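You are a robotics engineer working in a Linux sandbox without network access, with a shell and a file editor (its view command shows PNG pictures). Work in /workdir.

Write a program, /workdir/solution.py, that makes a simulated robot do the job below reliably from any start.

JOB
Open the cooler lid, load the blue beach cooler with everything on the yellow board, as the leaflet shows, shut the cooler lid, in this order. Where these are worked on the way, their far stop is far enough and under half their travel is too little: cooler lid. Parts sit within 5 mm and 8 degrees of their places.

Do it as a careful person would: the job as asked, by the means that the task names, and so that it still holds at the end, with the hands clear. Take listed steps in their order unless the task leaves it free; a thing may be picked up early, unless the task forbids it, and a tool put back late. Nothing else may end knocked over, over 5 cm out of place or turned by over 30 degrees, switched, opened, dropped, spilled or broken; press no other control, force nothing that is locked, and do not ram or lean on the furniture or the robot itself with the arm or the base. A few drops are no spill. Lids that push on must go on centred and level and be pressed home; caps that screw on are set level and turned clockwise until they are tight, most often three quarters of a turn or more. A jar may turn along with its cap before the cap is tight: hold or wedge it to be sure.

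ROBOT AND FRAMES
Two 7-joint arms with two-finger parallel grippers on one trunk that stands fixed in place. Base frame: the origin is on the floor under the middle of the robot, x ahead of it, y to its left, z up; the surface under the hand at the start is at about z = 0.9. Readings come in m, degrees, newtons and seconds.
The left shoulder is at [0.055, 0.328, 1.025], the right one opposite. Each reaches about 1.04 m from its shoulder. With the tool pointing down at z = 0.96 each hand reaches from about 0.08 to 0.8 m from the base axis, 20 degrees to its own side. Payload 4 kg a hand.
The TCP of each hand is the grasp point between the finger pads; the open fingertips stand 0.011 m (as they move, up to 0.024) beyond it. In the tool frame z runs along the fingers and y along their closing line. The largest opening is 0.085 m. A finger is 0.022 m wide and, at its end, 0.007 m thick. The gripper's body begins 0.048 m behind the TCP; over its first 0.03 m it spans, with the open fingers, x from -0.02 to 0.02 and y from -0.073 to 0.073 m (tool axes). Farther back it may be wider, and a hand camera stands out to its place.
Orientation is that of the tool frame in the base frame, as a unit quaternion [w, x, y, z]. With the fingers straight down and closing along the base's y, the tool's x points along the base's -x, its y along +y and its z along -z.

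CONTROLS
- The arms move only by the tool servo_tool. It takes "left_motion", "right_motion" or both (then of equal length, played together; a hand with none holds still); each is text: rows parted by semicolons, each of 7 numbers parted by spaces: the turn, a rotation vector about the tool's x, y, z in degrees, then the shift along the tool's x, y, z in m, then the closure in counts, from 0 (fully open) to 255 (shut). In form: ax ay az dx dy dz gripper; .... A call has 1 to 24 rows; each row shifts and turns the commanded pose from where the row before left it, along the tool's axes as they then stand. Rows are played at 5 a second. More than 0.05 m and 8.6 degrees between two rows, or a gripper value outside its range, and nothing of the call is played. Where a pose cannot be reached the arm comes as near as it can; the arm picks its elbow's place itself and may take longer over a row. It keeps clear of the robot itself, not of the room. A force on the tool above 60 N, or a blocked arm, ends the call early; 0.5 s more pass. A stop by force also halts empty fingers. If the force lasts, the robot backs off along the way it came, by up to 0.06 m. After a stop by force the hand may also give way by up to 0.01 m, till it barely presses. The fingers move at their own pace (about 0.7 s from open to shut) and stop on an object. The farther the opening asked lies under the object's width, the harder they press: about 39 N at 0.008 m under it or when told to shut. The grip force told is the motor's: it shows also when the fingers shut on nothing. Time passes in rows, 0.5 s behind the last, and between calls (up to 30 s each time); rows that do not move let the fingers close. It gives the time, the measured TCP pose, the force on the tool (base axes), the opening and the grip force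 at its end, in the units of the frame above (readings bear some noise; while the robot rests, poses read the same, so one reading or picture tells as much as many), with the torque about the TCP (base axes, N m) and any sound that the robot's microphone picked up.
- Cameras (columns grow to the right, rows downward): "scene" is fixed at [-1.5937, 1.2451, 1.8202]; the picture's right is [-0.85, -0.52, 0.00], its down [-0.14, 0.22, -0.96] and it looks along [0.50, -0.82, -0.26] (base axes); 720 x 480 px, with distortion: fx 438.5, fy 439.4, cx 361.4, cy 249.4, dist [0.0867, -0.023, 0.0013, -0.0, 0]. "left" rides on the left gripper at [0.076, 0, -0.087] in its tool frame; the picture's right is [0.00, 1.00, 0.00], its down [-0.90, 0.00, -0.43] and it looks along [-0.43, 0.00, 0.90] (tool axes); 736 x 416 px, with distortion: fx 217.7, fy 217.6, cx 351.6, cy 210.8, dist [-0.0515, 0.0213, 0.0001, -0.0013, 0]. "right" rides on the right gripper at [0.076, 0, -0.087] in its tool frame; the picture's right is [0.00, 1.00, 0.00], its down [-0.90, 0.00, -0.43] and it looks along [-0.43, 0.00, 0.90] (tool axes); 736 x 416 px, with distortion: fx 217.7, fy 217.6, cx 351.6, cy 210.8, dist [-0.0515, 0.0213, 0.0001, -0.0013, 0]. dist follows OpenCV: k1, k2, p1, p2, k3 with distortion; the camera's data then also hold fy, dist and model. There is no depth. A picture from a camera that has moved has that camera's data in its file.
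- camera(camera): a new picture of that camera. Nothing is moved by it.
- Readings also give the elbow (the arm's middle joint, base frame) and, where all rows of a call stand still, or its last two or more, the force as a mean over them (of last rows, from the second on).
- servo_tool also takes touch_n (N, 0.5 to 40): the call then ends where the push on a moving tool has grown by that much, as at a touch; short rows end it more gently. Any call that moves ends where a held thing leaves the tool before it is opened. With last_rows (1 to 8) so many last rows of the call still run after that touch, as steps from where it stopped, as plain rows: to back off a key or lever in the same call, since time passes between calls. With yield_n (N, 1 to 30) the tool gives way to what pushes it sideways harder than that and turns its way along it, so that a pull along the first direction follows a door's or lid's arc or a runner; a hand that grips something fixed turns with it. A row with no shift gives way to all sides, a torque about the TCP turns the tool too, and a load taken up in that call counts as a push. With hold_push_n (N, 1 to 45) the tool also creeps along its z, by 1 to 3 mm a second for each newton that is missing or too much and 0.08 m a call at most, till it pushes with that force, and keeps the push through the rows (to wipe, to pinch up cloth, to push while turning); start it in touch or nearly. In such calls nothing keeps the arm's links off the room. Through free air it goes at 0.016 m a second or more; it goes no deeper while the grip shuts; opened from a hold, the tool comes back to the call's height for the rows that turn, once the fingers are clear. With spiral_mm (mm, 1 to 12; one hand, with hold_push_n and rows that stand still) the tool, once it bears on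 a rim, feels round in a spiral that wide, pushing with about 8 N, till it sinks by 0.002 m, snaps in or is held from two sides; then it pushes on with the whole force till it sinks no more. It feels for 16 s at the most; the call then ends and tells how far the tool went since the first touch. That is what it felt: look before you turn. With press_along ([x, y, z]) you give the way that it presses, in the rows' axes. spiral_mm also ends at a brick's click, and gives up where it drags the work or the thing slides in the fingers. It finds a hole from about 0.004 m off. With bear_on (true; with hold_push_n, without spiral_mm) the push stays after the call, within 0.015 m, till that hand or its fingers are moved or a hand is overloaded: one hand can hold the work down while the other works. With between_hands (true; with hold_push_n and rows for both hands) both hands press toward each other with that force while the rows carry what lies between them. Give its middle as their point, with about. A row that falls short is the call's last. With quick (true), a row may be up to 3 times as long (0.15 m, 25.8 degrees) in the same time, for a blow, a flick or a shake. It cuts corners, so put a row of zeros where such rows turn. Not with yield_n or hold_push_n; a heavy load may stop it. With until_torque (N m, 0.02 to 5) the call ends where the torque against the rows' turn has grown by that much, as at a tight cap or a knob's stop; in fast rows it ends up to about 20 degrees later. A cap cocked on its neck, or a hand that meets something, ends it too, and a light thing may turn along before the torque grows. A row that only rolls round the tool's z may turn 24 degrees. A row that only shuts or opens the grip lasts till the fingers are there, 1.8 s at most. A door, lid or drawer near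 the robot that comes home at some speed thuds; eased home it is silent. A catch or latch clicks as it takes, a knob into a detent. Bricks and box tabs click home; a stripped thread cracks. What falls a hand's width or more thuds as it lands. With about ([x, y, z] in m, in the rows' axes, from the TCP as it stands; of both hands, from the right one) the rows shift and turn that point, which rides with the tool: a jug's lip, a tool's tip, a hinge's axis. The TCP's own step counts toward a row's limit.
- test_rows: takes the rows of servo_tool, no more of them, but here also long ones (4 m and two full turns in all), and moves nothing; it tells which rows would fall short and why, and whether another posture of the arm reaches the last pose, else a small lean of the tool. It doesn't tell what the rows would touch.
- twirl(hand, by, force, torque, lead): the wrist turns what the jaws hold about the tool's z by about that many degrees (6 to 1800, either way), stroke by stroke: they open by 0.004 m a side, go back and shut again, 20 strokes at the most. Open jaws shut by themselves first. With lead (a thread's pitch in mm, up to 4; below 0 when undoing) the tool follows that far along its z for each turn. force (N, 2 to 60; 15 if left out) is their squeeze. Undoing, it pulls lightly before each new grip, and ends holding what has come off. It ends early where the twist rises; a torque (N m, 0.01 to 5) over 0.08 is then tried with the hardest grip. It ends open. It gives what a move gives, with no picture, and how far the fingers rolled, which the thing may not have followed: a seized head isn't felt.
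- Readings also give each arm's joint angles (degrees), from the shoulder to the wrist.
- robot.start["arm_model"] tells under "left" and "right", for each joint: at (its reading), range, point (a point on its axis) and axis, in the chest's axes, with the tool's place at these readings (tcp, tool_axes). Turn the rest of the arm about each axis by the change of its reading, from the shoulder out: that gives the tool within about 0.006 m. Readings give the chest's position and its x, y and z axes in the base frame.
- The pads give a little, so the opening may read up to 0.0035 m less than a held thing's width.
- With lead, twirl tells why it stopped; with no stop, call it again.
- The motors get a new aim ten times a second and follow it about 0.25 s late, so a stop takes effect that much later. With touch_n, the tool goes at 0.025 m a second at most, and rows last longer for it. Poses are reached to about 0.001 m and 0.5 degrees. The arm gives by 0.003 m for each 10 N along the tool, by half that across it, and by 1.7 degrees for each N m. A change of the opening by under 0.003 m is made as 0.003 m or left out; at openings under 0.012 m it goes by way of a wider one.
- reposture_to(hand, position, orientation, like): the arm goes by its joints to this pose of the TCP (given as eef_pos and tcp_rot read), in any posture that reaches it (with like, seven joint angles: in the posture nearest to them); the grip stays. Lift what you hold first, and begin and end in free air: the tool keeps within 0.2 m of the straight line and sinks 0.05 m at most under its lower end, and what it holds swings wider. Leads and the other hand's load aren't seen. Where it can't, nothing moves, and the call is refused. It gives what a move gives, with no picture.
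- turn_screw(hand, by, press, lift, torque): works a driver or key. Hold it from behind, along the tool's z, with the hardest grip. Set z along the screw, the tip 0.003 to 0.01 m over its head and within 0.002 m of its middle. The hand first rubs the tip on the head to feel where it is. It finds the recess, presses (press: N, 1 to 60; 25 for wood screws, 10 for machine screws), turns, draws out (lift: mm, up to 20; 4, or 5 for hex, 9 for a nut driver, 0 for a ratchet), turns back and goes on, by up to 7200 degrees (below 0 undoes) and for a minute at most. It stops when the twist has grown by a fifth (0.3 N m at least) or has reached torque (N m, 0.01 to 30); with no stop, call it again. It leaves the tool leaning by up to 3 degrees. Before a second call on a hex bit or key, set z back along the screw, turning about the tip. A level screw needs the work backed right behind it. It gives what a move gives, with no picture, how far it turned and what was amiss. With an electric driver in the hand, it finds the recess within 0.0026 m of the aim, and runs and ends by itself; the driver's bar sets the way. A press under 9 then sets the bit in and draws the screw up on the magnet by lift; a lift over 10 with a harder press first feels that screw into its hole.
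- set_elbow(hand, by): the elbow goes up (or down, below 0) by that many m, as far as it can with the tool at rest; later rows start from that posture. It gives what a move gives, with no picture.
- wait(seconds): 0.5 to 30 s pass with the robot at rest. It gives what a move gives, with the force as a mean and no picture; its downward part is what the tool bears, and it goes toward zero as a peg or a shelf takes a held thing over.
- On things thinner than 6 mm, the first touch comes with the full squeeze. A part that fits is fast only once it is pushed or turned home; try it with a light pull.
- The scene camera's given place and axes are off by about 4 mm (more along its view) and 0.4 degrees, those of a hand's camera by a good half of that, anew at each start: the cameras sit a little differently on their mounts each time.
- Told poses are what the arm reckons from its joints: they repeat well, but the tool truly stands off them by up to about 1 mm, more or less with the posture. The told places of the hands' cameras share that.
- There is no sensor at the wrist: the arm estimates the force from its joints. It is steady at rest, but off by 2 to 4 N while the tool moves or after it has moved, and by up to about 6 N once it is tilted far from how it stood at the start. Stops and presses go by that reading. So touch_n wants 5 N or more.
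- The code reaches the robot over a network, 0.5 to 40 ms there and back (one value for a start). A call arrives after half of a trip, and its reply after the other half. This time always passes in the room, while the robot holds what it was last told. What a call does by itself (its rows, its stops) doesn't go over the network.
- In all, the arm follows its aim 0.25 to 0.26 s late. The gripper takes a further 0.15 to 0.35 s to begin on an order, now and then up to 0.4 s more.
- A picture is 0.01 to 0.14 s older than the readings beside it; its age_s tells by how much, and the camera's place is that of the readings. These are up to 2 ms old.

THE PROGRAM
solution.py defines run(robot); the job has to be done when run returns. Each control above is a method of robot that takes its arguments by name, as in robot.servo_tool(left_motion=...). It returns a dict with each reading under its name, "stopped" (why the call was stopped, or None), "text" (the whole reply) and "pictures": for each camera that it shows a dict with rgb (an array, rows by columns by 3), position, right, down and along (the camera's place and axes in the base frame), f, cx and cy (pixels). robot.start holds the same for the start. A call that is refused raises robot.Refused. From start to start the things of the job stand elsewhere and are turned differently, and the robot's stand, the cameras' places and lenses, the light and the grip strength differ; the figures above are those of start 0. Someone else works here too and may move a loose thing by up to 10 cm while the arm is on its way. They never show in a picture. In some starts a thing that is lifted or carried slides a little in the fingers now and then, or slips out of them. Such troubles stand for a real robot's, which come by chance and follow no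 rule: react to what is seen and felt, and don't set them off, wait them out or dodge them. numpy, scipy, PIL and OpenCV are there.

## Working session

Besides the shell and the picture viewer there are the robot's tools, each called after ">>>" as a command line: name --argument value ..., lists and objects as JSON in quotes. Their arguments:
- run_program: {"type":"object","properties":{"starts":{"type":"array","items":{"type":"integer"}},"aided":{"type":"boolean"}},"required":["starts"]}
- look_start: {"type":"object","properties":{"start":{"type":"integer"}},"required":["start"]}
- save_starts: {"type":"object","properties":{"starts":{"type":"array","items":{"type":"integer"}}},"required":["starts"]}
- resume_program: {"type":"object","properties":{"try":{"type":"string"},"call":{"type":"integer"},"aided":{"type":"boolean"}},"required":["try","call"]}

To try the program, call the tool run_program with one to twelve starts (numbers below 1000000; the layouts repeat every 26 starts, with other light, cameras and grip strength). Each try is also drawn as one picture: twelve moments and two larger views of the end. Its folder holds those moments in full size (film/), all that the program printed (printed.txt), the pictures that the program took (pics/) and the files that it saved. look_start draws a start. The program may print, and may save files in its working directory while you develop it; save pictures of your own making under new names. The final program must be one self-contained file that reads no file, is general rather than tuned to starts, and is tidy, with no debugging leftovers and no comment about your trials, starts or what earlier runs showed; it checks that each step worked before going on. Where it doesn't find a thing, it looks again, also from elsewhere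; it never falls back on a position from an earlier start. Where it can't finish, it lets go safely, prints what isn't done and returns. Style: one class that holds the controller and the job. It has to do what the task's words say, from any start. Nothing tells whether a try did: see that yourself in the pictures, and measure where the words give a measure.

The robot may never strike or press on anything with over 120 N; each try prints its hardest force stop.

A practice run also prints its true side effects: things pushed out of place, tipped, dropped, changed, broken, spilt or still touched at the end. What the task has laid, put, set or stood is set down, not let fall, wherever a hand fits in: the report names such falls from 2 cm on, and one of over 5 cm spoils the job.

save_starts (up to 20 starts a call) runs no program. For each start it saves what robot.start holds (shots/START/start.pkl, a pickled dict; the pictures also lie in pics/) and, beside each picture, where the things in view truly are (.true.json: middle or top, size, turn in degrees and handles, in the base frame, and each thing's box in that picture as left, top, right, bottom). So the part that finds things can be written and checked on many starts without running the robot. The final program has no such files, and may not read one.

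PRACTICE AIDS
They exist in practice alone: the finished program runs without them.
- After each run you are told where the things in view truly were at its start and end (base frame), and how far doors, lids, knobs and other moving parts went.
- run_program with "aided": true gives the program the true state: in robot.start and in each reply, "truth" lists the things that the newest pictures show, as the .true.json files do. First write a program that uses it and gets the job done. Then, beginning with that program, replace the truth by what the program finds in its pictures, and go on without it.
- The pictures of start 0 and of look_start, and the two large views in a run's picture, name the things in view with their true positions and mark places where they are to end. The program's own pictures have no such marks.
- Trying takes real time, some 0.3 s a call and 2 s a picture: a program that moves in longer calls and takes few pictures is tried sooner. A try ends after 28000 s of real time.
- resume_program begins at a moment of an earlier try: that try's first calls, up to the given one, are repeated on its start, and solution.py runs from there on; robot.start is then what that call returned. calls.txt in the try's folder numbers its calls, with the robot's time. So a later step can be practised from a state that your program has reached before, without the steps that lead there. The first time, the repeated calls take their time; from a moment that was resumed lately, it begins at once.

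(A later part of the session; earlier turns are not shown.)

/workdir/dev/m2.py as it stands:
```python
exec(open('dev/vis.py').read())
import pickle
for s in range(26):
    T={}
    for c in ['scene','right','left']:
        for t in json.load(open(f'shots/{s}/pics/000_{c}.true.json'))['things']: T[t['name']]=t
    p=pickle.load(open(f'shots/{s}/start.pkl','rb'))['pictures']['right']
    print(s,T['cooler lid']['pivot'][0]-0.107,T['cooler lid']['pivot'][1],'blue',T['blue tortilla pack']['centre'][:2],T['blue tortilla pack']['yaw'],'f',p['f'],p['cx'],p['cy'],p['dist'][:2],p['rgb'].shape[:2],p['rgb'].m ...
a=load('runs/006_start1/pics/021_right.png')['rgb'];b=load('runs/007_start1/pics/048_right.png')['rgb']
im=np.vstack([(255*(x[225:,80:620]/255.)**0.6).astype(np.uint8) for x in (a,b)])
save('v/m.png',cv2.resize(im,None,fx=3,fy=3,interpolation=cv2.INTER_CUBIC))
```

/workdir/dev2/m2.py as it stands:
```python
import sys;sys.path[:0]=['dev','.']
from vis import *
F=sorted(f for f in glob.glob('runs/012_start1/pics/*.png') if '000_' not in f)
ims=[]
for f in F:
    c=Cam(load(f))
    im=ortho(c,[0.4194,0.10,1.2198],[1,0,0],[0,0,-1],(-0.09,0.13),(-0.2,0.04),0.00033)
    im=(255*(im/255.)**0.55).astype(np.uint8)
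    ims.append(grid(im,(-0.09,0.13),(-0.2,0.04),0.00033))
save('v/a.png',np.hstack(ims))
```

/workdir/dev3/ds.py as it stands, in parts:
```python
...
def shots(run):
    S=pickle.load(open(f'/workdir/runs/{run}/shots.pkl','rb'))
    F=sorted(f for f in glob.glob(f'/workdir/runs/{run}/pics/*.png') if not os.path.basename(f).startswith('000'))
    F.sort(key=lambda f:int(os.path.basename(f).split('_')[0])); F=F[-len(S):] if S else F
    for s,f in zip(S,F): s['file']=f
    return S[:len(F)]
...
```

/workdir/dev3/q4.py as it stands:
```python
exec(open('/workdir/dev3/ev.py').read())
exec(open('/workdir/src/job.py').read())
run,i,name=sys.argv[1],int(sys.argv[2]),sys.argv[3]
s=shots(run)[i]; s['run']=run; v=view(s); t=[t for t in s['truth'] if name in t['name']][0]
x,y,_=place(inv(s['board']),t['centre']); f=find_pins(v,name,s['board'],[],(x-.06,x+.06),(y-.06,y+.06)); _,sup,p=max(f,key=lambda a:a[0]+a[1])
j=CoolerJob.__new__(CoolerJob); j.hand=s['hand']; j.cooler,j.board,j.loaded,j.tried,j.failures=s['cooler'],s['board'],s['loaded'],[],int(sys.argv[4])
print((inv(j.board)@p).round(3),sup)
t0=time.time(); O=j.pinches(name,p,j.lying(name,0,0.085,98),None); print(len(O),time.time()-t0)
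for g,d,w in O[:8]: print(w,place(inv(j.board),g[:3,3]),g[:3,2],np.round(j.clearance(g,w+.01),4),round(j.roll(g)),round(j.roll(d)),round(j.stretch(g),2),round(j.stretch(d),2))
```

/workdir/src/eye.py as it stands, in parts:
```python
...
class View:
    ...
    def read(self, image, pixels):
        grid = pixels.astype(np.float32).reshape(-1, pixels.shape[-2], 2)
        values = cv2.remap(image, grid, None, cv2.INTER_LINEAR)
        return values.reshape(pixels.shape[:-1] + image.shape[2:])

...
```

```bash
cd /workdir; cat src/eye.py src/find.py
```

```text
CAMERA = shift(0.0757, 0, -0.0875) @ turn("y", -25.5) @ turn("z", 90)
# Ranges of hue and of saturation.
TINTS = {"red": (-25, 18, 0.45, 1), "orange": (12, 37, 0.35, 1), "yellow": (37, 62, 0.45, 1), "green": (66, 160, 0.35, 1),
         "blue": (195, 260, 0.3, 1), "grey": (0, 360, 0, 0.42)}


class Shape:
    """A rigid thing made of convex prisms: their edges are looked for, their faces hide what lies behind."""

    def __init__(self):
        self.ends, self.sides = np.zeros((0, 2, 3)), np.zeros((0, 2, 3))
        self.sharp, self.owner, self.solids = np.zeros(0, bool), np.zeros(0, int), []

    def edges(self, a, b, one, other, sharp, owner=-1):
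        a, b, one, other = np.broadcast_arrays(a, b, one, other)
        self.ends = np.concatenate([self.ends, np.stack([a, b], 1)])
        self.sides = np.concatenate([self.sides, np.stack([one, other], 1)])
        self.sharp = np.r_[self.sharp, np.broadcast_to(sharp, len(a))]
        self.owner = np.r_[self.owner, np.full(len(a), owner)]
        return self

    def drawn(self, outline, z, frame=np.eye(4)):
        ring = place(frame, np.c_[outline, np.full(len(outline), z)])
        return self.edges(ring, np.roll(ring, -1, 0), frame[:3, 2], frame[:3, 2], True)

    def prism(self, outline, low, high, frame=np.eye(4), seen=True, hides=True):
        bottom, top = (place(frame, np.c_[outline, np.full(len(outline), z)]) for z in (low, high))
        up = frame[:3, 2]
        walls = unit(np.cross(np.roll(top, -1, 0) - top, up))
        owner = len(self.solids) if hides else -1
        if seen:
            self.edges(top, np.roll(top, -1, 0), walls, up, True, owner)
            self.edges(bottom, np.roll(bottom, -1, 0), walls, -up, True, owner)
            before = np.roll(walls, 1, 0)
            self.edges(bottom, top, walls, before, (walls * before).sum(1) < 0.5, owner)
        if hides:
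            normals = np.r_[walls, [up, -up]]
            self.solids.append((normals, (normals * np.r_[top, top[:1], bottom[:1]]).sum(1) + 0.0002))
        return self

    def box(self, x, y, z, **options):
        return self.prism([(x[0], y[0]), (x[1], y[0]), (x[1], y[1]), (x[0], y[1])], *z, **options)

    def covers(self, eye, points, owners=None):
        """Which points lie behind or inside a solid, seen from the eye (all in the shape's frame)."""
        hidden = np.zeros(len(points), bool)
        for index, (normals, levels) in enumerate(self.solids):
            height = points @ normals.T - levels
            climb = normals @ eye - levels - height
            with np.errstate(divide="ignore", invalid="ignore"):
                cut = -height / climb
            enter = np.where(climb < 0, cut, 0).max(1, initial=0)
            leave = np.where(climb >= 0, cut, 1).min(1, initial=1)
            hidden |= (enter < leave) & (owners != index)
        return hidden

    def outline(self, eye, pitch):
        """Points along the edges that show from the eye, their directions, and the outward side of silhouettes."""
        facing = (self.sides * (eye - self.ends[:, :1])).sum(2) > 0
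        rim = facing[:, 0] != facing[:, 1]
        chosen = np.flatnonzero(rim | (self.sharp & facing[:, 0]))
        a, b = self.ends[chosen, 0], self.ends[chosen, 1]
        rays = a - eye
        extent = np.cumsum(np.linalg.norm(np.cross(b - a, unit(rays)), axis=1) / np.linalg.norm((a + b) / 2 - eye, axis=1))
        marks = np.arange(pitch / 2, extent[-1], pitch) if len(extent) else np.zeros(0)
        edge = np.searchsorted(extent, marks)
        start = np.r_[0, extent][edge]
        points = a[edge] + (b - a)[edge] * ((marks - start) / (extent[edge] - start))[:, None]
        keep = ~self.covers(eye, points, self.owner[chosen][edge])
        outward = self.sides[chosen].sum(1) * rim[chosen, None]
        return points[keep], unit(b - a)[edge[keep]], outward[edge[keep]]


def circle(radius, x=0.0, y=0.0, count=24):
    angles = np.arange(count) * 2 * np.pi / count
    return np.c_[x + radius * np.cos(angles), y + radius * np.sin(angles)]


def rounded(x, y, radius):
    quarter = circle(radius, x - radius, y - radius, 16)[:5]
    return np.concatenate([quarter, quarter[::-1] * [-1, 1], -quarter, quarter[::-1] * [1, -1]])


class View:
    """A picture of a hand's camera, with the means to compare shapes with it."""

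    def __init__(self, picture, mount, opening):
        self.pose = shift(*picture["position"])
        axes = np.array([picture["right"], picture["down"], picture["along"]]).T
        self.pose[:3, :3] = Rotation.from_matrix(axes).as_matrix()
        self.tool = self.pose @ inv(CAMERA)
        self.pose = self.pose @ mount
        self.focal = np.array([picture["f"], picture.get("fy", picture["f"])])
        self.centre = np.array([picture["cx"], picture["cy"]])
        self.lens = np.array(picture.get("dist", np.zeros(5)), float)
        self.rgb = cv2.GaussianBlur(picture["rgb"].astype(np.float32), (0, 0), 0.6)
        self.hsv, self.tints = cv2.cvtColor(self.rgb, cv2.COLOR_RGB2HSV), {}
        dx, dy = (cv2.Sobel(self.rgb, cv2.CV_32F, *order, scale=1 / 8) for order in ((1, 0), (0, 1)))
        xx, yy, xy = (dx * dx).mean(2), (dy * dy).mean(2), (dx * dy).mean(2)
        energy = xx + yy
        self.grain = np.dstack([xx - yy, 2 * xy]) / (0.5 * (energy + cv2.dilate(energy, np.ones((3, 3)))) + 6)[..., None]
        self.free = np.ones(energy.shape, np.float32)
        self.free[[0, 1, -2, -1]] = self.free[:, [0, 1, -2, -1]] = 0
        if opening is not None:
            share = np.clip(opening / OPENING, 0, 1)
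            half = share * FINGERS[0] + (1 - share) * FINGERS[1]
            outline = self.project(place(self.tool, np.r_[half, half[::-1] * [1, -1, 1]]))
            cv2.fillPoly(self.free, [outline.round().astype(np.int32)], 0)
            self.free = cv2.erode(self.free, np.ones((7, 7)))

    def project(self, points):
        local = (points - self.pose[:3, 3]) @ self.pose[:3, :3]
        depth = np.maximum(local[..., 2], 1e-3)
        x, y = np.clip(local[..., 0] / depth, -3, 3), np.clip(local[..., 1] / depth, -3, 3)
        k1, k2, p1, p2, k3 = self.lens
        r = x * x + y * y
        gain = 1 + r * (k1 + r * (k2 + r * k3))
        bent = x * gain + 2 * p1 * x * y + p2 * (r + 2 * x * x), y * gain + p1 * (r + 2 * y * y) + 2 * p2 * x * y
        return np.stack(bent, -1) * self.focal + self.centre

    def read(self, image, pixels):
        grid = pixels.astype(np.float32).reshape(-1, pixels.shape[-2], 2)
        values = cv2.remap(image, grid, None, cv2.INTER_LINEAR)
        return values.reshape(pixels.shape[:-1] + image.shape[2:])

    def tint(self, colour):
        """Where the picture has this colour."""
        if colour not in self.tints:
            first, last, least, most = TINTS[colour]
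            hue, saturation, value = cv2.split(self.hsv)
            inside = ((hue - first) % 360 < last - first) & (least <= saturation) & (saturation <= most) & (value > 12)
            self.tints[colour] = inside * self.free
        return self.tints[colour]

    def normals(self, points, along):
        ahead = unit(self.project(points + 0.0005 * along) - self.project(points))
        return ahead[:, ::-1] * [1, -1]

    def outline(self, shape, pose, pitch, others=()):
        """The shape's edge points that this picture can show, in the base frame, and their normals in the picture."""
        eye = self.pose[:3, 3]
        points, along, outward = shape.outline(place(inv(pose), eye), pitch / self.focal[0])
        points, along, outward = place(pose, points), along @ pose[:3, :3].T, outward @ pose[:3, :3].T
        keep = self.read(self.free, self.project(points)) > 0.9 if len(points) else np.zeros(0, bool)
        for other, where in others:
            keep &= ~other.covers(place(inv(where), eye), place(inv(where), points))
        return points[keep], self.normals(points[keep], along[keep])

    def nearest_edges(self, pixels, normals, reach):
        """How far along each normal the nearest good edge of that direction lies, and how good it is."""
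        steps = np.arange(-reach - 1, reach + 1.01, 0.5)
        lines = pixels[:, None] + steps[:, None] * normals[:, None]
        aside = normals[:, None, ::-1] * [1, -1]
        profile = sum(self.read(self.rgb, lines + k * aside) for k in (-1, 0, 1)) / 3
        slope = np.linalg.norm(profile[:, 2:] - profile[:, :-2], axis=2)
        before, here, after = slope[:, :-2], slope[:, 1:-1], slope[:, 2:]
        doubled = np.c_[normals[:, 0] ** 2 - normals[:, 1] ** 2, 2 * normals[:, 0] * normals[:, 1]]
        agreement = (self.read(self.grain, lines[:, 2:-2]) * doubled[:, None]).sum(2)
        quality = np.where((here >= before) & (here > after), np.clip(agreement, 0, 1), 0)
        merit = quality * here ** 0.3 * np.exp(-(steps[2:-2] / reach) ** 2)
        rows, best = np.arange(len(pixels)), merit.argmax(1)
        a, b, c = before[rows, best], here[rows, best], after[rows, best]
        fraction = np.clip(0.25 * (a - c) / np.minimum(a - 2 * b + c, -1e-6), -0.25, 0.25)
        return steps[2:-2][best] + fraction, quality[rows, best]


def lattice(x=0.0, y=0.0, z=0.0, step=0.002):
    axes = [np.arange(-int(half / step), int(half / step) + 1) * step for half in (x, y, z)]
    return np.stack(np.meshgrid(*axes), -1).reshape(-1, 3)


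def search(views, shape, poses, shifts, others=(), pitch=5, blur=1.0, toll=0.0):
    """For each pose, the shift (base axes) at which the pictures' edges run most like the shape's; best first.

    The toll is what each metre of shift takes off the score."""
    fields = [cv2.GaussianBlur(view.grain * view.free[..., None], (0, 0), blur) for view in views]
    found = []
    for pose in poses:
        total, count = np.zeros(len(shifts)), 12
        for view, field in zip(views, fields):
            points, normals = view.outline(shape, pose, pitch, others)
            if len(points):
                doubled = np.c_[normals[:, 0] ** 2 - normals[:, 1] ** 2, 2 * normals[:, 0] * normals[:, 1]]
                pixels = view.project((points + shifts[:, None]).astype(np.float32))
                total += (view.read(field, pixels) * doubled).sum((1, 2))
                count += len(points)
        scores = total / count - toll * np.linalg.norm(shifts, axis=1)
        found.append((scores.max(), shift(*shifts[scores.argmax()]) @ pose))
    return sorted(found, key=lambda item: -item[0])


def fit(views, shape, guess, spread, others=(), reaches=(3, 2, 1.5, 1.5), about=(0, 0, 0)):
    """Draws a shape onto the pictures' edges. The spread (mm and degrees, own axes) says how far it may go.

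    Gives the pose and the share of the shape's visible edges that the pictures bear out."""
    scale, pivot = np.asarray(spread) * np.repeat([0.001, np.pi / 180], 3), shift(*about)
    change, support = np.zeros(6), 0.0

    def posed(amounts):
        return guess @ pivot @ nudge(amounts * scale) @ inv(pivot)

    for reach in reaches:
        pose = posed(change)
        slopes, misses, qualities = [], [], []
        for view in views:
            points, normals = view.outline(shape, pose, 2.5, others)
            if len(points):
                pixels, local = view.project(points), place(inv(pose), points)
                moved = [view.project(place(posed(change + 1e-3 * axis), local)) for axis in np.eye(6)]
                slopes.append(((np.array(moved) - pixels) * normals).sum(2).T / 1e-3)
                miss, quality = view.nearest_edges(pixels, normals, reach)
                misses.append(miss)
                qualities.append(quality)
        if sum(map(len, misses)) < 12:
            return guess, 0.0
        slopes, misses, qualities = map(np.concatenate, (slopes, misses, qualities))
        step = np.zeros(6)
        for width in (reach, reach / 2, reach / 3, reach / 3):
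            weights = qualities / (1 + ((misses - slopes @ step) / width) ** 2) ** 2
            step = np.linalg.solve(slopes.T * weights @ slopes + np.eye(6), slopes.T @ (weights * misses) - change)
        change += step
        support = np.mean(np.minimum(qualities / 0.5, 1) / (1 + (misses - slopes @ step) ** 4))
    return posed(change), support


def camera_mount(picture):
    """How the camera really sits on its hand, from where the open fingers show in the picture."""
    view, fingers = View(picture, np.eye(4), None), finger_shape()
    guess = search([view], fingers, [view.tool], lattice(0.006, 0.006, 0.011, 0.001), blur=1.5)[0][1]
    pose, support = fit([view], fingers, guess, (4, 4, 6, 0.4, 0.4, 0.4), reaches=(4, 3, 2, 1.5, 1.5))
    return inv(CAMERA) @ inv(pose) @ view.tool @ CAMERA, support


def turns(axis, angles):
    return [turn(axis, angle) for angle in angles]


def seek(view, shape, frame, x, y, attitudes, step, spread, others=(), about=(0, 0, 0), count=2, keep=None):
    """The best matches of a shape within x and y of a level frame, as poses with their support."""
    xs, ys = (np.linspace(-half, half, 2 * int(np.ceil(half / 12 / step)) + 1)[1::2] for half in (x, y))
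    poses = [frame @ shift(a, b) @ attitude for a in xs for b in ys for attitude in attitudes]
    shifts = lattice(x / len(xs) + step / 2, y / len(ys) + step / 2, 0, step) @ frame[:3, :3].T
    found = search([view], shape, poses, shifts, others, pitch=4 if step < 0.003 else 8, blur=max(1.0, step / 0.0025))
    kept = [pose for _, pose in found if keep is None or keep(pose)]
    fits = [fit([view], shape, pose, spread, others, about=about) for pose in kept[:count]]
    return sorted(fits, key=lambda item: -item[1])


def shade(view, part, pose, colour=None):
    """How much of the part's top has its colour, or the given one."""
    return view.read(view.tint(colour or part.colour), view.project(place(pose, part.spots))).mean()


def find_cooler(view, near, shut, x, y):
    shape = SHUT_COOLER if shut else OPEN_COOLER
    yaws, step = ((-3, 0, 3), 0.002) if x < 0.05 else (range(-24, 25, 6), 0.005)
    return seek(view, shape, at_height(near, 0), x, y, turns("z", yaws), step, (4, 4, 1.5, 0, 0, 2), count=3)[0]


def find_lid(view, cooler):
    """How many degrees the lid stands open."""
    poses = [cooler @ HINGE @ turn("y", angle) @ inv(HINGE) for angle in range(0, 114, 2)]
    return gap(cooler, search([view], LID, poses, lattice(0.002, 0.002, 0.002), blur=1.5)[0][1])[1]


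def find_standing(view, part, board, frame, x, y, attitudes, step, count=2):
    """A part that stands or leans on the board near the frame, or None."""
    spread = (3, 2, 0.7, 1, 0.3, 1) if part.holders and attitudes[0][2, 2] > 0.999 else (3, 3, 2, 2, 2, 2)
    fits = seek(view, part.shape, frame, x, y, attitudes, step, spread, [(TRAY, board)], (0, 0, 0.05), count,
                lambda pose: shade(view, part, pose) > 0.5)
    return next((pose for pose, support in fits if support > 0.57 and shade(view, part, pose) > 0.65), None)


def overshoot(view, pose):
    """How much longer a pin's stem looks in the picture than it should at this pose."""
    grid = np.stack(np.meshgrid(0, [-0.0045, -0.0013, 0.0013, 0.0045], -np.arange(0.028, 0.06, 0.0003), indexing="ij"), -1)[0]
    rgb = np.log(view.read(view.rgb, view.project(place(pose, grid))) + 12)
    contrast = np.linalg.norm(rgb[::2] - rgb[1::2], axis=2).sum(0)
    return -grid[0, np.cumsum(contrast - 0.4 * np.median(contrast[:45])).argmax(), 2] - 0.0454


def find_held(view, part, guess):
    """The pose of a part that may have slid or swivelled between the pads, and its support."""
    swivels = np.arange(-15, 16, 1.5) if part.head else (0,)
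    poses = [view.tool @ turn("y", angle) @ inv(view.tool) @ guess for angle in swivels]
    found = search([view], part.shape, poses, lattice(0.009, 0, 0.012, 0.001) @ view.tool[:3, :3].T, pitch=3, blur=0.8, toll=10)
    if part.head:
        fits = [fit([view], part.shape, pose, (1.5, 0.4, 1.5, 0.4, 0.05, 0.4), about=(0, 0, 0.007)) for _, pose in found]
        return max(fits, key=lambda item: item[1] - 100 * abs(overshoot(view, item[0])))
    closing = np.abs(guess[:3, :3].T @ view.tool[:3, 1])
    spread = np.r_[1.5 - 1.1 * closing, 0.4 + 2 * closing]
    return fit([view], part.shape, found[0][1], spread, about=place(inv(guess), view.tool[:3, 3]))


def find_dial(view, seat):
    """The seated thermometer's pose, the heading of its red needle there in degrees, and the support."""
    part = PARTS["thermometer"]
    pose, support = seek(view, part.shape, seat, 0.005, 0.005, [np.eye(4)], 0.001, (2, 2, 1, 1, 1, 0), about=(0, 0, part.head))[0]

    def face(points):
        return np.log(view.read(view.rgb, view.project(place(pose, np.insert(points, 2, part.head, 2)))) + 12)

    centres = lattice(0.003, 0.003, 0, 0.00025)[:, None, :2]
    hub = centres[(face(centres + circle(0.003)) - face(centres + circle(0.0006)))[..., 0].mean(1).argmax()]
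    rays = face(hub + circle(1.0, count=360)[:, None] * np.arange(0.003, 0.009, 0.0005)[:, None])
    redness = np.convolve(np.tile((rays[..., 0] - rays[..., 1]).mean(1), 3), np.hanning(31), "same")
    return pose, redness[360:720].argmax(), support


def find_board(view, near):
    """The board, as the rectangle of its size that holds the most yellow."""
    yellow, step, found = view.tint("yellow"), 0.004, []
    grid = np.stack(np.meshgrid(np.arange(-0.26, 0.26, step), np.arange(-0.7, 0.7, step), BOARD), -1)[:, :, 0]
    for yaw in range(-20, 21):
        frame = near @ turn("z", yaw)
        share = cv2.blur(view.read(yellow, view.project(place(frame, grid))), (53, 231), borderType=cv2.BORDER_CONSTANT)
        x, y, _ = grid[share > share.max() - 0.002].mean(0)
        found.append((share.max(), frame @ shift(x, y)))
    share, guess = max(found, key=lambda item: item[0])
    pose, support = fit([view], TRAY, guess, (5, 5, 0, 0, 0, 1), reaches=(4, 3, 2, 1.5, 1.5))
    return pose, min(support, 2 * share)


def ground(board, points):
    x, y, _ = place(inv(board), points).T
    return np.where((abs(x) < 0.105) & (abs(y) < 0.46), BOARD, COUNTER)


def rested(board, shape, pose):
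    """The pose lowered or raised until the shape touches the board or the counter."""
    points = place(pose, np.linspace(shape.ends[:, 0], shape.ends[:, 1], 9).reshape(-1, 3))
    return shift(z=(ground(board, points) - points[:, 2]).max()) @ pose


def spot_pins(view, name, board, x, y):
    """Likely places of a pin in a patch of the board's frame, best first: a head with a thin grey ridge running from it."""
    step, middle = 0.0015, PARTS[name].head / 2
    spans = [np.arange(low - 0.06, high + 0.06, step) for low, high in (x, y)]
    grid = np.stack(np.meshgrid(*spans, BOARD + 0.01), -1)[:, :, 0]
    pixels = view.project(place(board, grid))
    rgb, free, orange = (view.read(image, pixels) for image in (view.rgb, view.free, view.tint("orange")))
    grey = np.clip((0.6 - cv2.cvtColor(rgb, cv2.COLOR_RGB2HSV)[..., 1]) / 0.2, 0, 1) * free
    sharp = np.log(rgb + 12) @ np.array([[1, 0, 0], [-1, -1, 0.5], [0, 1, 0]], np.float32)
    soft = cv2.GaussianBlur(sharp, (0, 0), 1.5)
    inside = np.clip(np.minimum(0.105 - abs(grid[..., 0]), 0.46 - abs(grid[..., 1])) / 0.006, 0, 1).astype(np.float32)

    def at(image, away):
        return cv2.warpAffine(image, np.c_[np.eye(2), -away / step], image.shape[1::-1], borderMode=cv2.BORDER_REPLICATE)

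    def ridge(image, away):
        strength = np.maximum(((image - at(image, away)) * (image - at(image, -away))).sum(2), 0)
        return grey * strength / (strength + 0.04)

    blob, allowed = cv2.blur(orange, (13, 13)), 1
    if name == "thermometer":
        allowed = cv2.dilate(blob, np.ones((25, 25))) < 0.45
        yellow, known = (sum(at(image * inside, away) for away in circle(0.025, count=16)) for image in (1 - grey, free))
        blob = cv2.blur(grey * inside, (9, 9)) * np.minimum(yellow / np.maximum(known, 6), 1) ** 3
    scores = []
    for along in circle(1.0, count=48):
        across = along[::-1] * [1, -1]
        line = ridge(sharp, 0.007 * across)
        stem = sum(at(line, (middle + far) * along) for far in (0.009, 0.016, 0.023, 0.03, 0.037)) / 5
        stem = np.maximum(stem - 0.5 * at(line, (middle + 0.057) * along), 0)
        scores.append(blob * (0.4 + 0.6 * stem))
        if name == "thermometer":
            slab = ridge(soft, 0.017 * along)
            disc = (at(slab, 0.009 * across) + at(slab, -0.009 * across) + ridge(soft, 0.023 * across)) / 3
            scores[-1] = np.maximum(scores[-1], stem * disc * (0.7 + 0.3 * cv2.dilate(inside, np.ones((21, 21)))))
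    best, way = allowed * np.sqrt(np.max(scores, 0)), np.argmax(scores, 0) * 7.5
    peaks = (best == cv2.dilate(best, np.ones((21, 21)))) & (best > 0.35)
    peaks &= (abs(grid[..., :2] - [np.mean(x), np.mean(y)]) < [np.ptp(x) / 2, np.ptp(y) / 2]).all(2)
    found = [(score, board @ shift(*point) @ turn("z", yaw + 180) @ turn("y", 90) @ shift(z=-middle))
             for score, point, yaw in zip(best[peaks], grid[peaks], way[peaks])]
    return sorted(found, key=lambda item: -item[0])


def fit_pin(views, name, board, guess, others=()):
    """The pose of a pin whose head is near the guess's, out of the ways in which it can lie or stand."""
    part, middle = PARTS[name], PARTS[name].head / 2
    head = shift(*place(guess, [0, 0, middle]))
    rolls = (0, 90) if name == "marker" else (0,)
    x, y, _ = np.abs(place(inv(board), head[:3, 3]))
    hooked = [(0, 0.032), (34, 0.007), (71, 0.027), (90, 0.032)] if x < 0.07 and 0.14 < y < 0.38 else []
    families = [(lift, [turn("z", yaw) @ turn("y", 90 + tilt) @ turn("z", roll) for yaw in range(0, 360, 6)])
                for tilt, lift in [(0, 0), (-17, 0), (-32, 0), (20, 0), *hooked] for roll in rolls]
    families.append((0, [turn("z", spin) @ turn("y", 180) for spin in range(0, 180, 15 if name == "marker" else 180)]))
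    body, yellow = np.r_[part.spots, lattice(z=0.015, step=0.005) - [0, 0, 0.024]], views[-1].tint("yellow")
    fits = []
    for rank, (lift, attitudes) in enumerate(families):
        poses = [shift(z=lift) @ rested(board, part.shape, head @ attitude @ shift(z=-middle)) for attitude in attitudes]
        spread = (0.4, 2, 2, 4, 0.7, 0) if rank == 0 else (1, 2, 2, 4, 3, 6 * (name == "marker"))
        for score, pose in search(views, part.shape, poses, lattice(0.012, 0.012, 0, 0.0015), others, pitch=3, blur=0.7)[:2]:
            pose, support = fit(views, part.shape, pose, spread, others, about=(0, 0, middle))
            bare = views[-1].read(yellow, views[-1].project(place(pose, body))).mean()
            orange = shade(views[-1], part, pose, "orange")
            support *= min(1, 0.4 + 1.5 * (orange if name == "marker" else 0.8 - orange))
            likely = 0.08 * pose[:3, 2] @ guess[:3, 2] + 0.03 * (rank == 0)
            fits.append((support + score - 0.3 * bare + likely, pose, support))
    return max(fits, key=lambda item: item[0])[1:]


def find_pins(view, name, board, others, x, y, guesses=()):
    """What looks like the pin in a patch of the board's frame, clear of the other things: merit, support and pose of each."""
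    spots = spot_pins(view, name, board, x, y)
    for other, where in others:
        eye = place(inv(where), view.pose[:3, 3])
        spots = [spot for spot in spots if not other.covers(eye, place(inv(where) @ spot[1], [[0, 0, 0]]))[0]]
    fits = [(score, *fit_pin([view], name, board, guess)) for score, guess in spots[:3] + [(0.45, guess) for guess in guesses]]
    return [(2 * score + support, support, pose) for score, pose, support in fits]
```

```bash
cd /workdir; grep -n "STEP thermometer" runs/041_start60/log.txt; awk '/STEP thermometer/{f=1} f' runs/041_start60/log.txt | grep -E "LOOK|pin |feel take|TROUBLE|locate" | cut -c1-260 | head -60
```

```text
201: 272.3 STEP thermometer
 275.2   LOOK 36 thermometer locate_pin<locate_pin
 275.2      locate thermometer [0.379, -0.579, 0.928] -60.0 90 err [-0.3 -0.4 -0.4] 0
 278.7   LOOK 37 thermometer see_pin<see_pin
 278.7      pin thermometer [0.379, -0.579, 0.928] -60.0 90 err [-0.6  0.5 -0.4] 0
 287.8   LOOK 38 thermometer see_pin<see_pin
 287.8      pin thermometer [0.379, -0.579, 0.928] -60.0 90 err [-0.4 -2.  -0.4] 0
 291.2 feel take r [ 0.38  -0.571  0.945] e [ 1.6 14.  25.6] F [-0.2, 0.6, 1.1] w 0.0163 0.1 J [-142  -29 -103  114   -7   44 -114] stopped in row 2 (right hand): the force on the tool changed by as much as was asked; the commanded pose now l
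 292.2 feel take r [ 0.38  -0.571  0.945] e [ 1.8 13.5 25.6] F [0.0, 0.1, 0.5] w 0.016 0.1 J [-142  -29 -103  114   -7   44 -114] stopped in row 2 (right hand): the force on the tool changed by as much as was asked; the commanded pose now l
 292.2 TROUBLE the fingers met something on their way ['load_pin', 'lay_out', 'take']
 307.9   LOOK 39 thermometer look_inside<is_loaded
 311.4   LOOK 40 thermometer locate_pin<locate_pin
 314.8   LOOK 41 thermometer locate_pin<locate_pin
 314.8      locate thermometer [0.379, -0.579, 0.928] -60.0 90 err [-0.4 -0.5 -0.4] 0
 318.7   LOOK 42 thermometer see_pin<see_pin
 318.7      pin thermometer [0.379, -0.579, 0.928] -60.0 90 err [-0.4  0.1 -0.4] 0
 324.4   LOOK 43 thermometer see_pin<see_pin
 324.4      pin thermometer [0.379, -0.579, 0.928] -60.0 90 err [-0.7 -0.2 -0.3] 0
 328.0 feel take r [ 0.379 -0.569  0.945] e [ 0.7 13.5 25.8] F [0.0, 0.0, -0.2] w 0.016 0.1 J [ -8  12   7 116  34  51  22] stopped in row 2 (right hand): the force on the tool changed by as much as was asked; the commanded pose now l
 329.0 feel take r [ 0.379 -0.569  0.945] e [ 0.7 13.6 25.8] F [0.0, 0.2, 0.2] w 0.016 0.1 J [ -8  12   7 116  34  51  22] stopped in row 2 (right hand): the force on the tool changed by as much as was asked; the commanded pose now l
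 329.0 TROUBLE the fingers met something on their way ['load_pin', 'lay_out', 'take']
 336.3   LOOK 44 thermometer look_inside<is_loaded
 339.1   LOOK 45 thermometer locate_pin<locate_pin
 339.1      locate thermometer [0.379, -0.579, 0.928] -60.0 90 err [-0.2 -0.7 -0.4] 0
 342.5   LOOK 46 thermometer see_pin<see_pin
 342.5      pin thermometer [0.379, -0.579, 0.928] -60.0 90 err [ 0.3 -1.3 -0.4] 0
 351.8   LOOK 47 thermometer see_pin<see_pin
 351.8      pin thermometer [0.379, -0.579, 0.928] -60.0 90 err [ 0.3 -1.7 -0.4] 0
 355.2 feel take r [ 0.381 -0.571  0.945] e [ 1.1 13.3 26.3] F [0.6, 0.5, -0.7] w 0.0156 0.1 J [ -24   13  -11  115   38   54 -163] stopped in row 3 (right hand): the force on the tool changed by as much as was asked; the commanded pose now l
 356.2 feel take r [ 0.381 -0.571  0.945] e [ 1.1 13.5 26.3] F [0.7, 0.5, 0.1] w 0.0156 0.1 J [ -24   13  -11  115   38   54 -163] stopped in row 2 (right hand): the force on the tool changed by as much as was asked; the commanded pose now l
 356.2 TROUBLE the fingers met something on their way ['load_pin', 'lay_out', 'take']
 373.4   LOOK 48 thermometer look_inside<is_loaded
 376.0   LOOK 49 thermometer locate_pin<locate_pin
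 379.4   LOOK 50 thermometer locate_pin<locate_pin
 379.4      locate thermometer [0.379, -0.579, 0.928] -60.0 90 err [-0.3 -0.2 -0.4] 0
 383.2   LOOK 51 thermometer see_pin<see_pin
 383.2      pin thermometer [0.379, -0.579, 0.928] -60.0 90 err [-0.4  0.4 -0.4] 0
 388.1   LOOK 52 thermometer see_pin<see_pin
 388.1      pin thermometer [0.379, -0.579, 0.928] -60.0 90 err [-0.9  0.  -0.3] 0
 391.4 feel take r [ 0.379 -0.569  0.945] e [ 0.5 14.5 25.6] F [0.0, -0.1, 0.5] w 0.016 0.2 J [ -9  12   6 116  34  51  22] stopped in row 2 (right hand): the force on the tool changed by as much as was asked; the commanded pose now l
 392.4 feel take r [ 0.379 -0.569  0.945] e [ 0.6 14.5 25.6] F [0.3, -0.3, 0.2] w 0.016 0.1 J [ -9  12   6 116  34  51  22] stopped in row 2 (right hand): the force on the tool changed by as much as was asked; the commanded pose now l
 392.4 TROUBLE the fingers met something on their way ['load_pin', 'lay_out', 'take']
 399.7   LOOK 53 thermometer look_inside<is_loaded
 402.6   LOOK 54 thermometer locate_pin<locate_pin
 402.6      locate thermometer [0.379, -0.579, 0.928] -60.0 90 err [-0.3 -0.5 -0.4] 0
 406.3   LOOK 55 thermometer see_pin<see_pin
 406.3      pin thermometer [0.379, -0.579, 0.928] -60.0 90 err [-0.3  0.3 -0.4] 0
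 416.3   LOOK 56 thermometer see_pin<see_pin
 416.3      pin thermometer [0.379, -0.579, 0.928] -60.0 90 err [-0.2 -2.  -0.4] 0
 420.1 feel take r [ 0.38  -0.571  0.945] e [ 0.7 14.  26.4] F [0.6, 1.7, -0.9] w 0.016 0.1 J [ -25   13  -13  115   38   54 -164] stopped in row 2 (right hand): the force on the tool changed by as much as was asked; the commanded pose now l
 421.1 feel take r [ 0.38  -0.571  0.945] e [ 0.8 14.1 26.4] F [0.1, 1.4, 0.1] w 0.016 0.2 J [ -25   13  -13  115   38   54 -164] stopped in row 2 (right hand): the force on the tool changed by as much as was asked; the commanded pose now l
 421.1 TROUBLE the fingers met something on their way ['load_pin', 'lay_out', 'take']
 438.6   LOOK 57 thermometer look_inside<is_loaded
 441.4   LOOK 58 thermometer locate_pin<locate_pin
 445.1   LOOK 59 thermometer locate_pin<locate_pin
 445.1      locate thermometer [0.379, -0.579, 0.928] -60.0 90 err [ 0.1 -0.5 -0.4] 0
 448.8   LOOK 60 thermometer see_pin<see_pin
 448.8      pin thermometer [0.379, -0.579, 0.928] -60.0 90 err [-0.4  0.4 -0.4] 0
 453.9   LOOK 61 thermometer see_pin<see_pin
 453.9      pin thermometer [0.379, -0.579, 0.928] -60.0 90 err [-0.8 -0.2 -0.3] 0
 457.2 feel take r [ 0.379 -0.569  0.946] e [ 1.1 13.1 26.1] F [-0.3, 1.4, 1.2] w 0.0156 0.0 J [ -9  12   6 116  34  51  21] stopped in row 2 (right hand): the force on the tool changed by as much as was asked; the commanded pose now l
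```

```bash
cd /workdir; python3 dev3/m2.py 041:60:36,041:60:37,041:60:38,041:60:43 2 1; python3 dev3/q4.py 041_start60 37 thermometer 0; cat dev3/m2.py; cat dev3/ev.py
```

```text
[[ 0.     0.501 -0.866 -0.028]
 [ 0.    -0.866 -0.501 -0.44 ]
 [-1.     0.    -0.     0.927]
 [ 0.     0.     0.     1.   ]] 0.534050968024657
19 0.49404096603393555
0.006 [-0.0136 -0.423   0.9446] [-0.0163 -0.4701 -0.8825] [0.0027 0.0043] -133 -131 0.39 0.53
0.006 [-0.0136 -0.423   0.9446] [-0.0163 -0.4701 -0.8825] [0.0027 0.0043] 47 49 0.39 0.53
0.006 [-0.0178 -0.4261  0.9434] [ 0.2119 -0.3472 -0.9135] [0.0033 0.0031] -120 -123 0.35 0.49
0.006 [-0.0178 -0.4261  0.9434] [ 0.2119 -0.3472 -0.9135] [0.0033 0.0031] 60 57 0.35 0.49
0.006 [-0.005  -0.4233  0.9425] [-0.3051 -0.4011 -0.8637] [0.0015 0.0012] -133 -137 0.48 0.56
0.006 [-0.005  -0.4233  0.9425] [-0.3051 -0.4011 -0.8637] [0.0015 0.0012] 47 43 0.48 0.56
0.006 [-0.0154 -0.419   0.9437] [ 0.0748 -0.6194 -0.7815] [0.0018 0.0037] 40 49 0.34 0.53
0.006 [-0.0154 -0.419   0.9437] [ 0.0748 -0.6194 -0.7815] [0.0018 0.0037] -140 -131 0.34 0.53
exec(open('/workdir/dev3/ev.py').read())
F=[];L=[]
for a in sys.argv[1].split(','):
    r,st,i=a.split(':'); s=shots(f'{r}_start{st}')[int(i)]; F.append(s['file']); L.append(f"{a} {s['name']} {s['tag']}")
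montage(F,'v/a.png',cols=int(sys.argv[2]) if len(sys.argv)>2 else 2,labels=L,scale=float(sys.argv[3]) if len(sys.argv)>3 else 1)
import sys,time; sys.path[:0]=['/workdir/dev3','/workdir']
from ds import *
from tools_m import montage
exec(open('/workdir/src/geo.py').read()+open('/workdir/src/eye.py').read()+open('/workdir/src/shapes.py').read()+open('/workdir/src/find.py').read())
np.set_printoptions(precision=4,suppress=True,linewidth=170)
PINS={n:dict(stem=0.044) for n in ("thermometer","marker")}
_a=open('/workdir/dev3/aid.py').read(); exec(_a[:_a.index('class Aided')])
FP,FM=pickle.load(open('/workdir/dev3/fing.pkl','rb'))
SC=np.repeat([1e-3,np.pi/180],3)
BIAS=np.eye(4)
if os.path.exists('/workdir/dev3/bias.npy'): BIAS=nudge(np.load('/workdir/dev3/bias.npy'))
_M=pickle.load(open('/workdir/dev3/mounts.pkl','rb')) if os.path.exists('/workdir/dev3/mounts.pkl') else {}
def mount(run,h):
    run=next((r for r,k in _M if k==h and r.split('start')[1]==run.split('start')[1] and not np.allclose(_M[r,k],np.eye(4))),run)
    if (run,h) not in _M:
        st=run.split('start')[1]; f=f'/workdir/shots/{st}/start.pkl'
        P=[pickle.load(open(f,'rb'))['pictures'][h]] if os.path.exists(f) else [pic(s) for s in shots(run) if s['hand']==h and s['width']>0.084][:3]
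        _M[run,h]=max((camera_mount(p) for p in P),key=lambda m:m[1])[0] if P else np.eye(4); pickle.dump(_M,open('/workdir/dev3/mounts.pkl','wb'))
    return _M[run,h]
RUNS=sorted({r for r,h in FM if h=='right' and not r.startswith('013')})
def sel(name,tags,runs=None):
    for run in runs or RUNS:
        for s in shots(run):
            if name in s['name'] and any(s['tag']==t or (t.endswith('*') and s['tag'].startswith(t[:-1])) for t in tags):
                s['run']=run; yield s
def view(s): return View(pic(s),mount(s['run'],s['hand']),s['width'])
def overlay(v,items,size=None,k=4,gamma=1.0,others=(),centre=None):
    P=np.concatenate([v.project(v.outline(sh,T,2.5,others)[0]) for sh,T in items])
    if centre is None: centre=(P.min(0)+P.max(0))/2 if len(P) else (352,208)
    if size is None: size=np.ptp(P,axis=0)+30
    o=np.round(np.array(centre)-np.array(size)/2).astype(int); w,h=map(int,size)
    M=np.array([[k,0,-o[0]*k+(k-1)/2],[0,k,-o[1]*k+(k-1)/2]],float)
    im=cv2.warpAffine(np.clip(255*(np.maximum(v.rgb,0)/255)**gamma,0,255).astype(np.uint8)[:,:,::-1].copy(),M,(w*k,h*k),flags=cv2.INTER_CUBIC)
    for p in P:
        x,y=np.round(M@[*p,1]).astype(int)
        if 0<=y<h*k-1 and 0<=x<w*k-1: im[y:y+2,x:x+2]=(255,0,255)
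    return im
```

View /workdir/v/a.png

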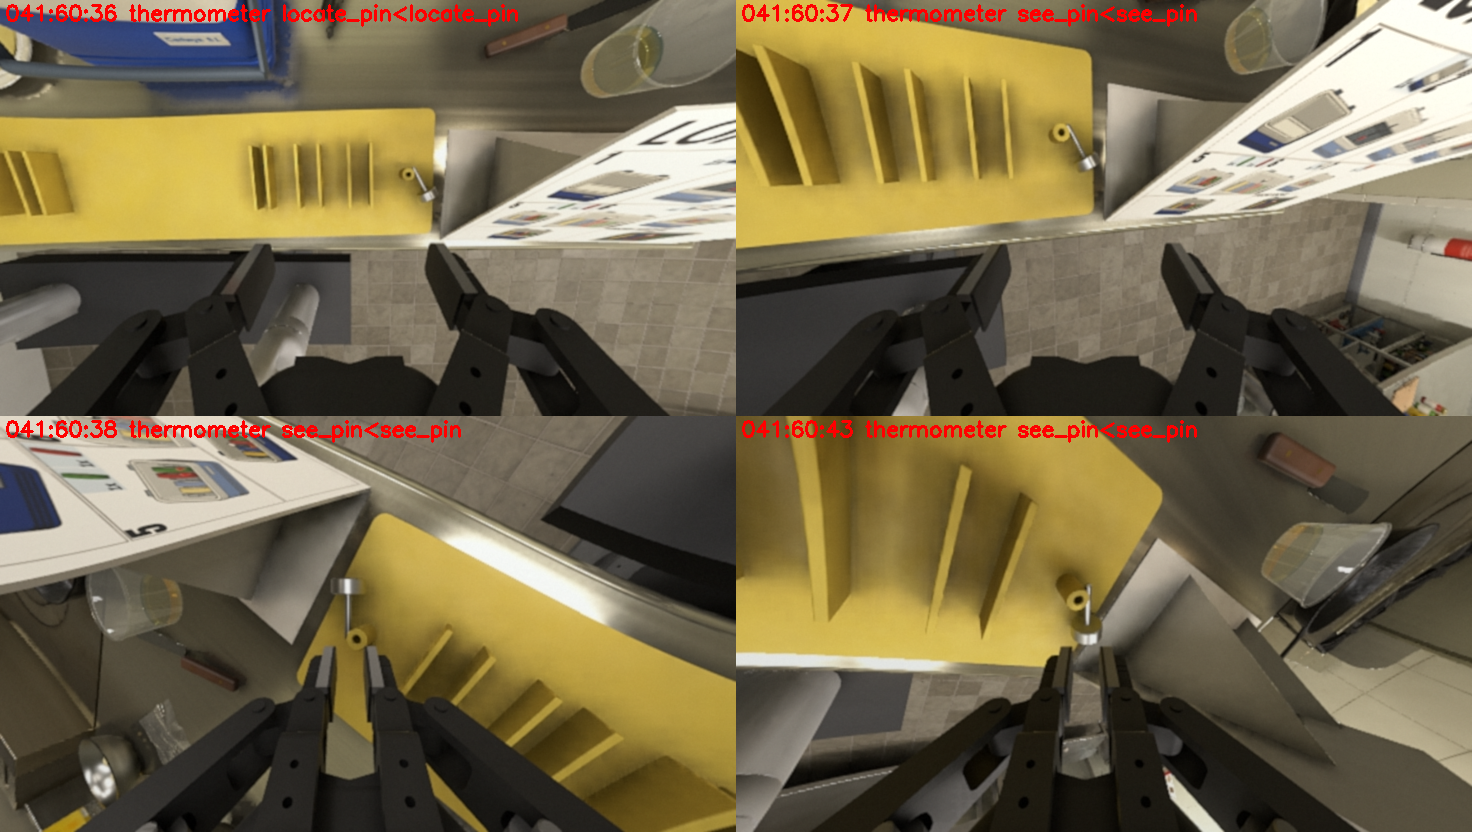

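```bash
cd /workdir; sed -n 201,232p runs/041_start60/log.txt | cut -c1-330; python3 - <<'E'
exec(open('/workdir/dev3/ev.py').read())
s=shots('041_start60')[37]
for t in s['truth']: print({k:t[k] for k in t if k in('name','centre','size','yaw','tilt')})
print(s['board'])
E
```

```text
 272.3 STEP thermometer
 275.2 move travel r [ 0.347 -0.465  1.179] e [-0.6  0.1 -0.6] F [1.7, 0.1, 0.8] w 0.0847 0.1 J [-50  -9 -13  92 -12  84  37] 
 275.2   LOOK 36 thermometer locate_pin<locate_pin
 275.2      locate thermometer [0.379, -0.579, 0.928] -60.0 90 err [-0.3 -0.4 -0.4] 0
 278.7 move travel r [ 0.301 -0.527  1.097] e [ 0.1 -0.3 -0.5] F [0.2, -0.1, -0.2] w 0.0847 0.1 J [-51 -17 -13 116   3  57  39] 
 278.7   LOOK 37 thermometer see_pin<see_pin
 278.7      pin thermometer [0.379, -0.579, 0.928] -60.0 90 err [-0.6  0.5 -0.4] 0
 287.8 move lay_out r [ 0.381 -0.529  1.02 ] e [-0.4  0.5  0. ] F [0.6, 0.3, 0.8] w 0.016 0.1 J [-130  -27  -94  109   -3   54 -118] 
 287.8   LOOK 38 thermometer see_pin<see_pin
 287.8      pin thermometer [0.379, -0.579, 0.928] -60.0 90 err [-0.4 -2.  -0.4] 0
 290.3 move lay_out r [ 0.381 -0.557  0.972] e [ 0.3  0.  -0.2] F [0.1, 0.2, 0.7] w 0.016 0.0 J [-142  -29 -103  114   -6   44 -115] 
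 291.2 feel take r [ 0.38  -0.571  0.945] e [ 1.6 14.  25.6] F [-0.2, 0.6, 1.1] w 0.0163 0.1 J [-142  -29 -103  114   -7   44 -114] stopped in row 2 (right hand): the force on the tool changed by as much as was asked; the commanded pose now l
 292.2 feel take r [ 0.38  -0.571  0.945] e [ 1.8 13.5 25.6] F [0.0, 0.1, 0.5] w 0.016 0.1 J [-142  -29 -103  114   -7   44 -114] stopped in row 2 (right hand): the force on the tool changed by as much as was asked; the commanded pose now l
 292.2 TROUBLE the fingers met something on their way ['load_pin', 'lay_out', 'take']
 294.5 back_off back_off r [ 0.382 -0.558  1.14 ] e [-0.5  0.4 -0.3] F [0.6, -1.0, 0.5] w 0.016 0.0 J [-130  -20  -89   91    3   72 -115] 
 296.0 grip back_off r [ 0.381 -0.557  1.14 ] e [ 0.   0.1 -0.1] F [0.5, -1.2, 0.5] w 0.0853 0.1 J [-130  -20  -89   91    3   72 -115] 
 298.3 unwind limber r [ 0.35 -0.28  1.26] e [ 0.5  0.5 -0.9] F [-0.6, 0.1, 0.1] w 0.0853 0.1 J [ -79  -24  -46   77  -26  105 -125] 
 307.9 move travel r [ 0.59  -0.207  1.176] e [-1.1 -0.8 -0.5] F [0.4, -0.4, -1.1] w 0.0853 0.1 J [  4  16 -19  71  14  72 -23] 
 307.9   LOOK 39 thermometer look_inside<is_loaded
 311.4 move travel r [ 0.347 -0.366  1.159] e [1.3 0.1 0.3] F [1.1, 1.4, 0.9] w 0.0853 0.1 J [ -1 -13 -15 102  21  81 -12] 
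 311.4   LOOK 40 thermometer locate_pin<locate_pin
 314.8 move travel r [ 0.347 -0.465  1.179] e [-0.2 -0.2  0. ] F [-1.8, 1.0, -0.7] w 0.0853 0.0 J [ -7 -10  21  93  -3  84  27] 
 314.8   LOOK 41 thermometer locate_pin<locate_pin
 314.8      locate thermometer [0.379, -0.579, 0.928] -60.0 90 err [-0.4 -0.5 -0.4] 0
 318.7 move travel r [ 0.301 -0.527  1.097] e [-0.2  0.2  0.2] F [-1.0, 0.5, 1.1] w 0.0853 0.0 J [-10 -18  14 116  18  60  21] 
 318.7   LOOK 42 thermometer see_pin<see_pin
 318.7      pin thermometer [0.379, -0.579, 0.928] -60.0 90 err [-0.4  0.1 -0.4] 0
 324.4 move lay_out r [ 0.381 -0.529  1.02 ] e [ 0.1 -0.1 -0.6] F [-1.5, -0.9, 0.3] w 0.016 0.1 J [ -5   7   4 111  32  62  23] 
 324.4   LOOK 43 thermometer see_pin<see_pin
 324.4      pin thermometer [0.379, -0.579, 0.928] -60.0 90 err [-0.7 -0.2 -0.3] 0
 327.1 move lay_out r [ 0.38  -0.555  0.972] e [-0.1 -0.1 -0.2] F [0.8, -0.5, -0.1] w 0.016 0.0 J [ -8  12   7 116  34  51  22] 
 328.0 feel take r [ 0.379 -0.569  0.945] e [ 0.7 13.5 25.8] F [0.0, 0.0, -0.2] w 0.016 0.1 J [ -8  12   7 116  34  51  22] stopped in row 2 (right hand): the force on the tool changed by as much as was asked; the commanded pose now l
{'name': 'cooler lid', 'centre': [0.808, -0.207, 1.166]}
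{'name': 'cooler insert', 'centre': [0.656, -0.208, 0.979], 'size': [0.245, 0.165, 0.122], 'yaw': -90.0, 'tilt': 0}
{'name': 'warming stone', 'centre': [0.656, -0.099, 0.991], 'size': [0.014, 0.114, 0.106], 'yaw': -90.0, 'tilt': 0}
{'name': 'warming stone', 'centre': [0.656, -0.317, 0.991], 'size': [0.014, 0.114, 0.106], 'yaw': -90.0, 'tilt': 0}
{'name': 'yellow tortilla pack', 'centre': [0.655, -0.13, 0.991], 'size': [0.026, 0.115, 0.106], 'yaw': -91.0, 'tilt': 0}
{'name': 'blue tortilla pack', 'centre': [0.655, -0.174, 0.991], 'size': [0.026, 0.115, 0.106], 'yaw': -91.0, 'tilt': 0}
{'name': 'red tortilla pack', 'centre': [0.656, -0.244, 0.991], 'size': [0.026, 0.115, 0.106], 'yaw': -90.0, 'tilt': 0}
{'name': 'green tortilla pack', 'centre': [0.656, -0.287, 0.991], 'size': [0.026, 0.115, 0.106], 'yaw': -90.0, 'tilt': 0}
{'name': 'dial thermometer', 'centre': [0.379, -0.579, 0.928], 'size': [0.032, 0.032, 0.058], 'yaw': -60.0, 'tilt': 90}
{'name': 'table marker', 'centre': [0.463, 0.293, 0.918], 'size': [0.03, 0.012, 0.072], 'yaw': 14.0, 'tilt': 90}
{'name': 'cooler leaflet', 'centre': [0.367, -0.838, 1.033], 'size': [0.42, 0.193, 0.265], 'yaw': -91.0, 'tilt': 0}
{'name': 'middle drawer', 'centre': [0.419, -0.318, 0.754]}
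{'name': 'cooler handle', 'centre': [0.558, -0.206, 1.0]}
{'name': 'offset spatula', 'centre': [0.625, -0.811, 0.914], 'size': [0.274, 0.026, 0.028], 'yaw': -73.0, 'tilt': 6}
{'name': 'yellow parts board', 'centre': [0.383, -0.144, 0.922], 'size': [0.92, 0.21, 0.044], 'yaw': -89.0, 'tilt': 0}
{'name': 'right drawer', 'centre': [0.419, -0.791, 0.754]}
[[ 0.9997 -0.0233  0.      0.3834]
 [ 0.0233  0.9997  0.     -0.1452]
 [ 0.      0.      1.      0.0007]
 [ 0.      0.      0.      1.    ]]
```

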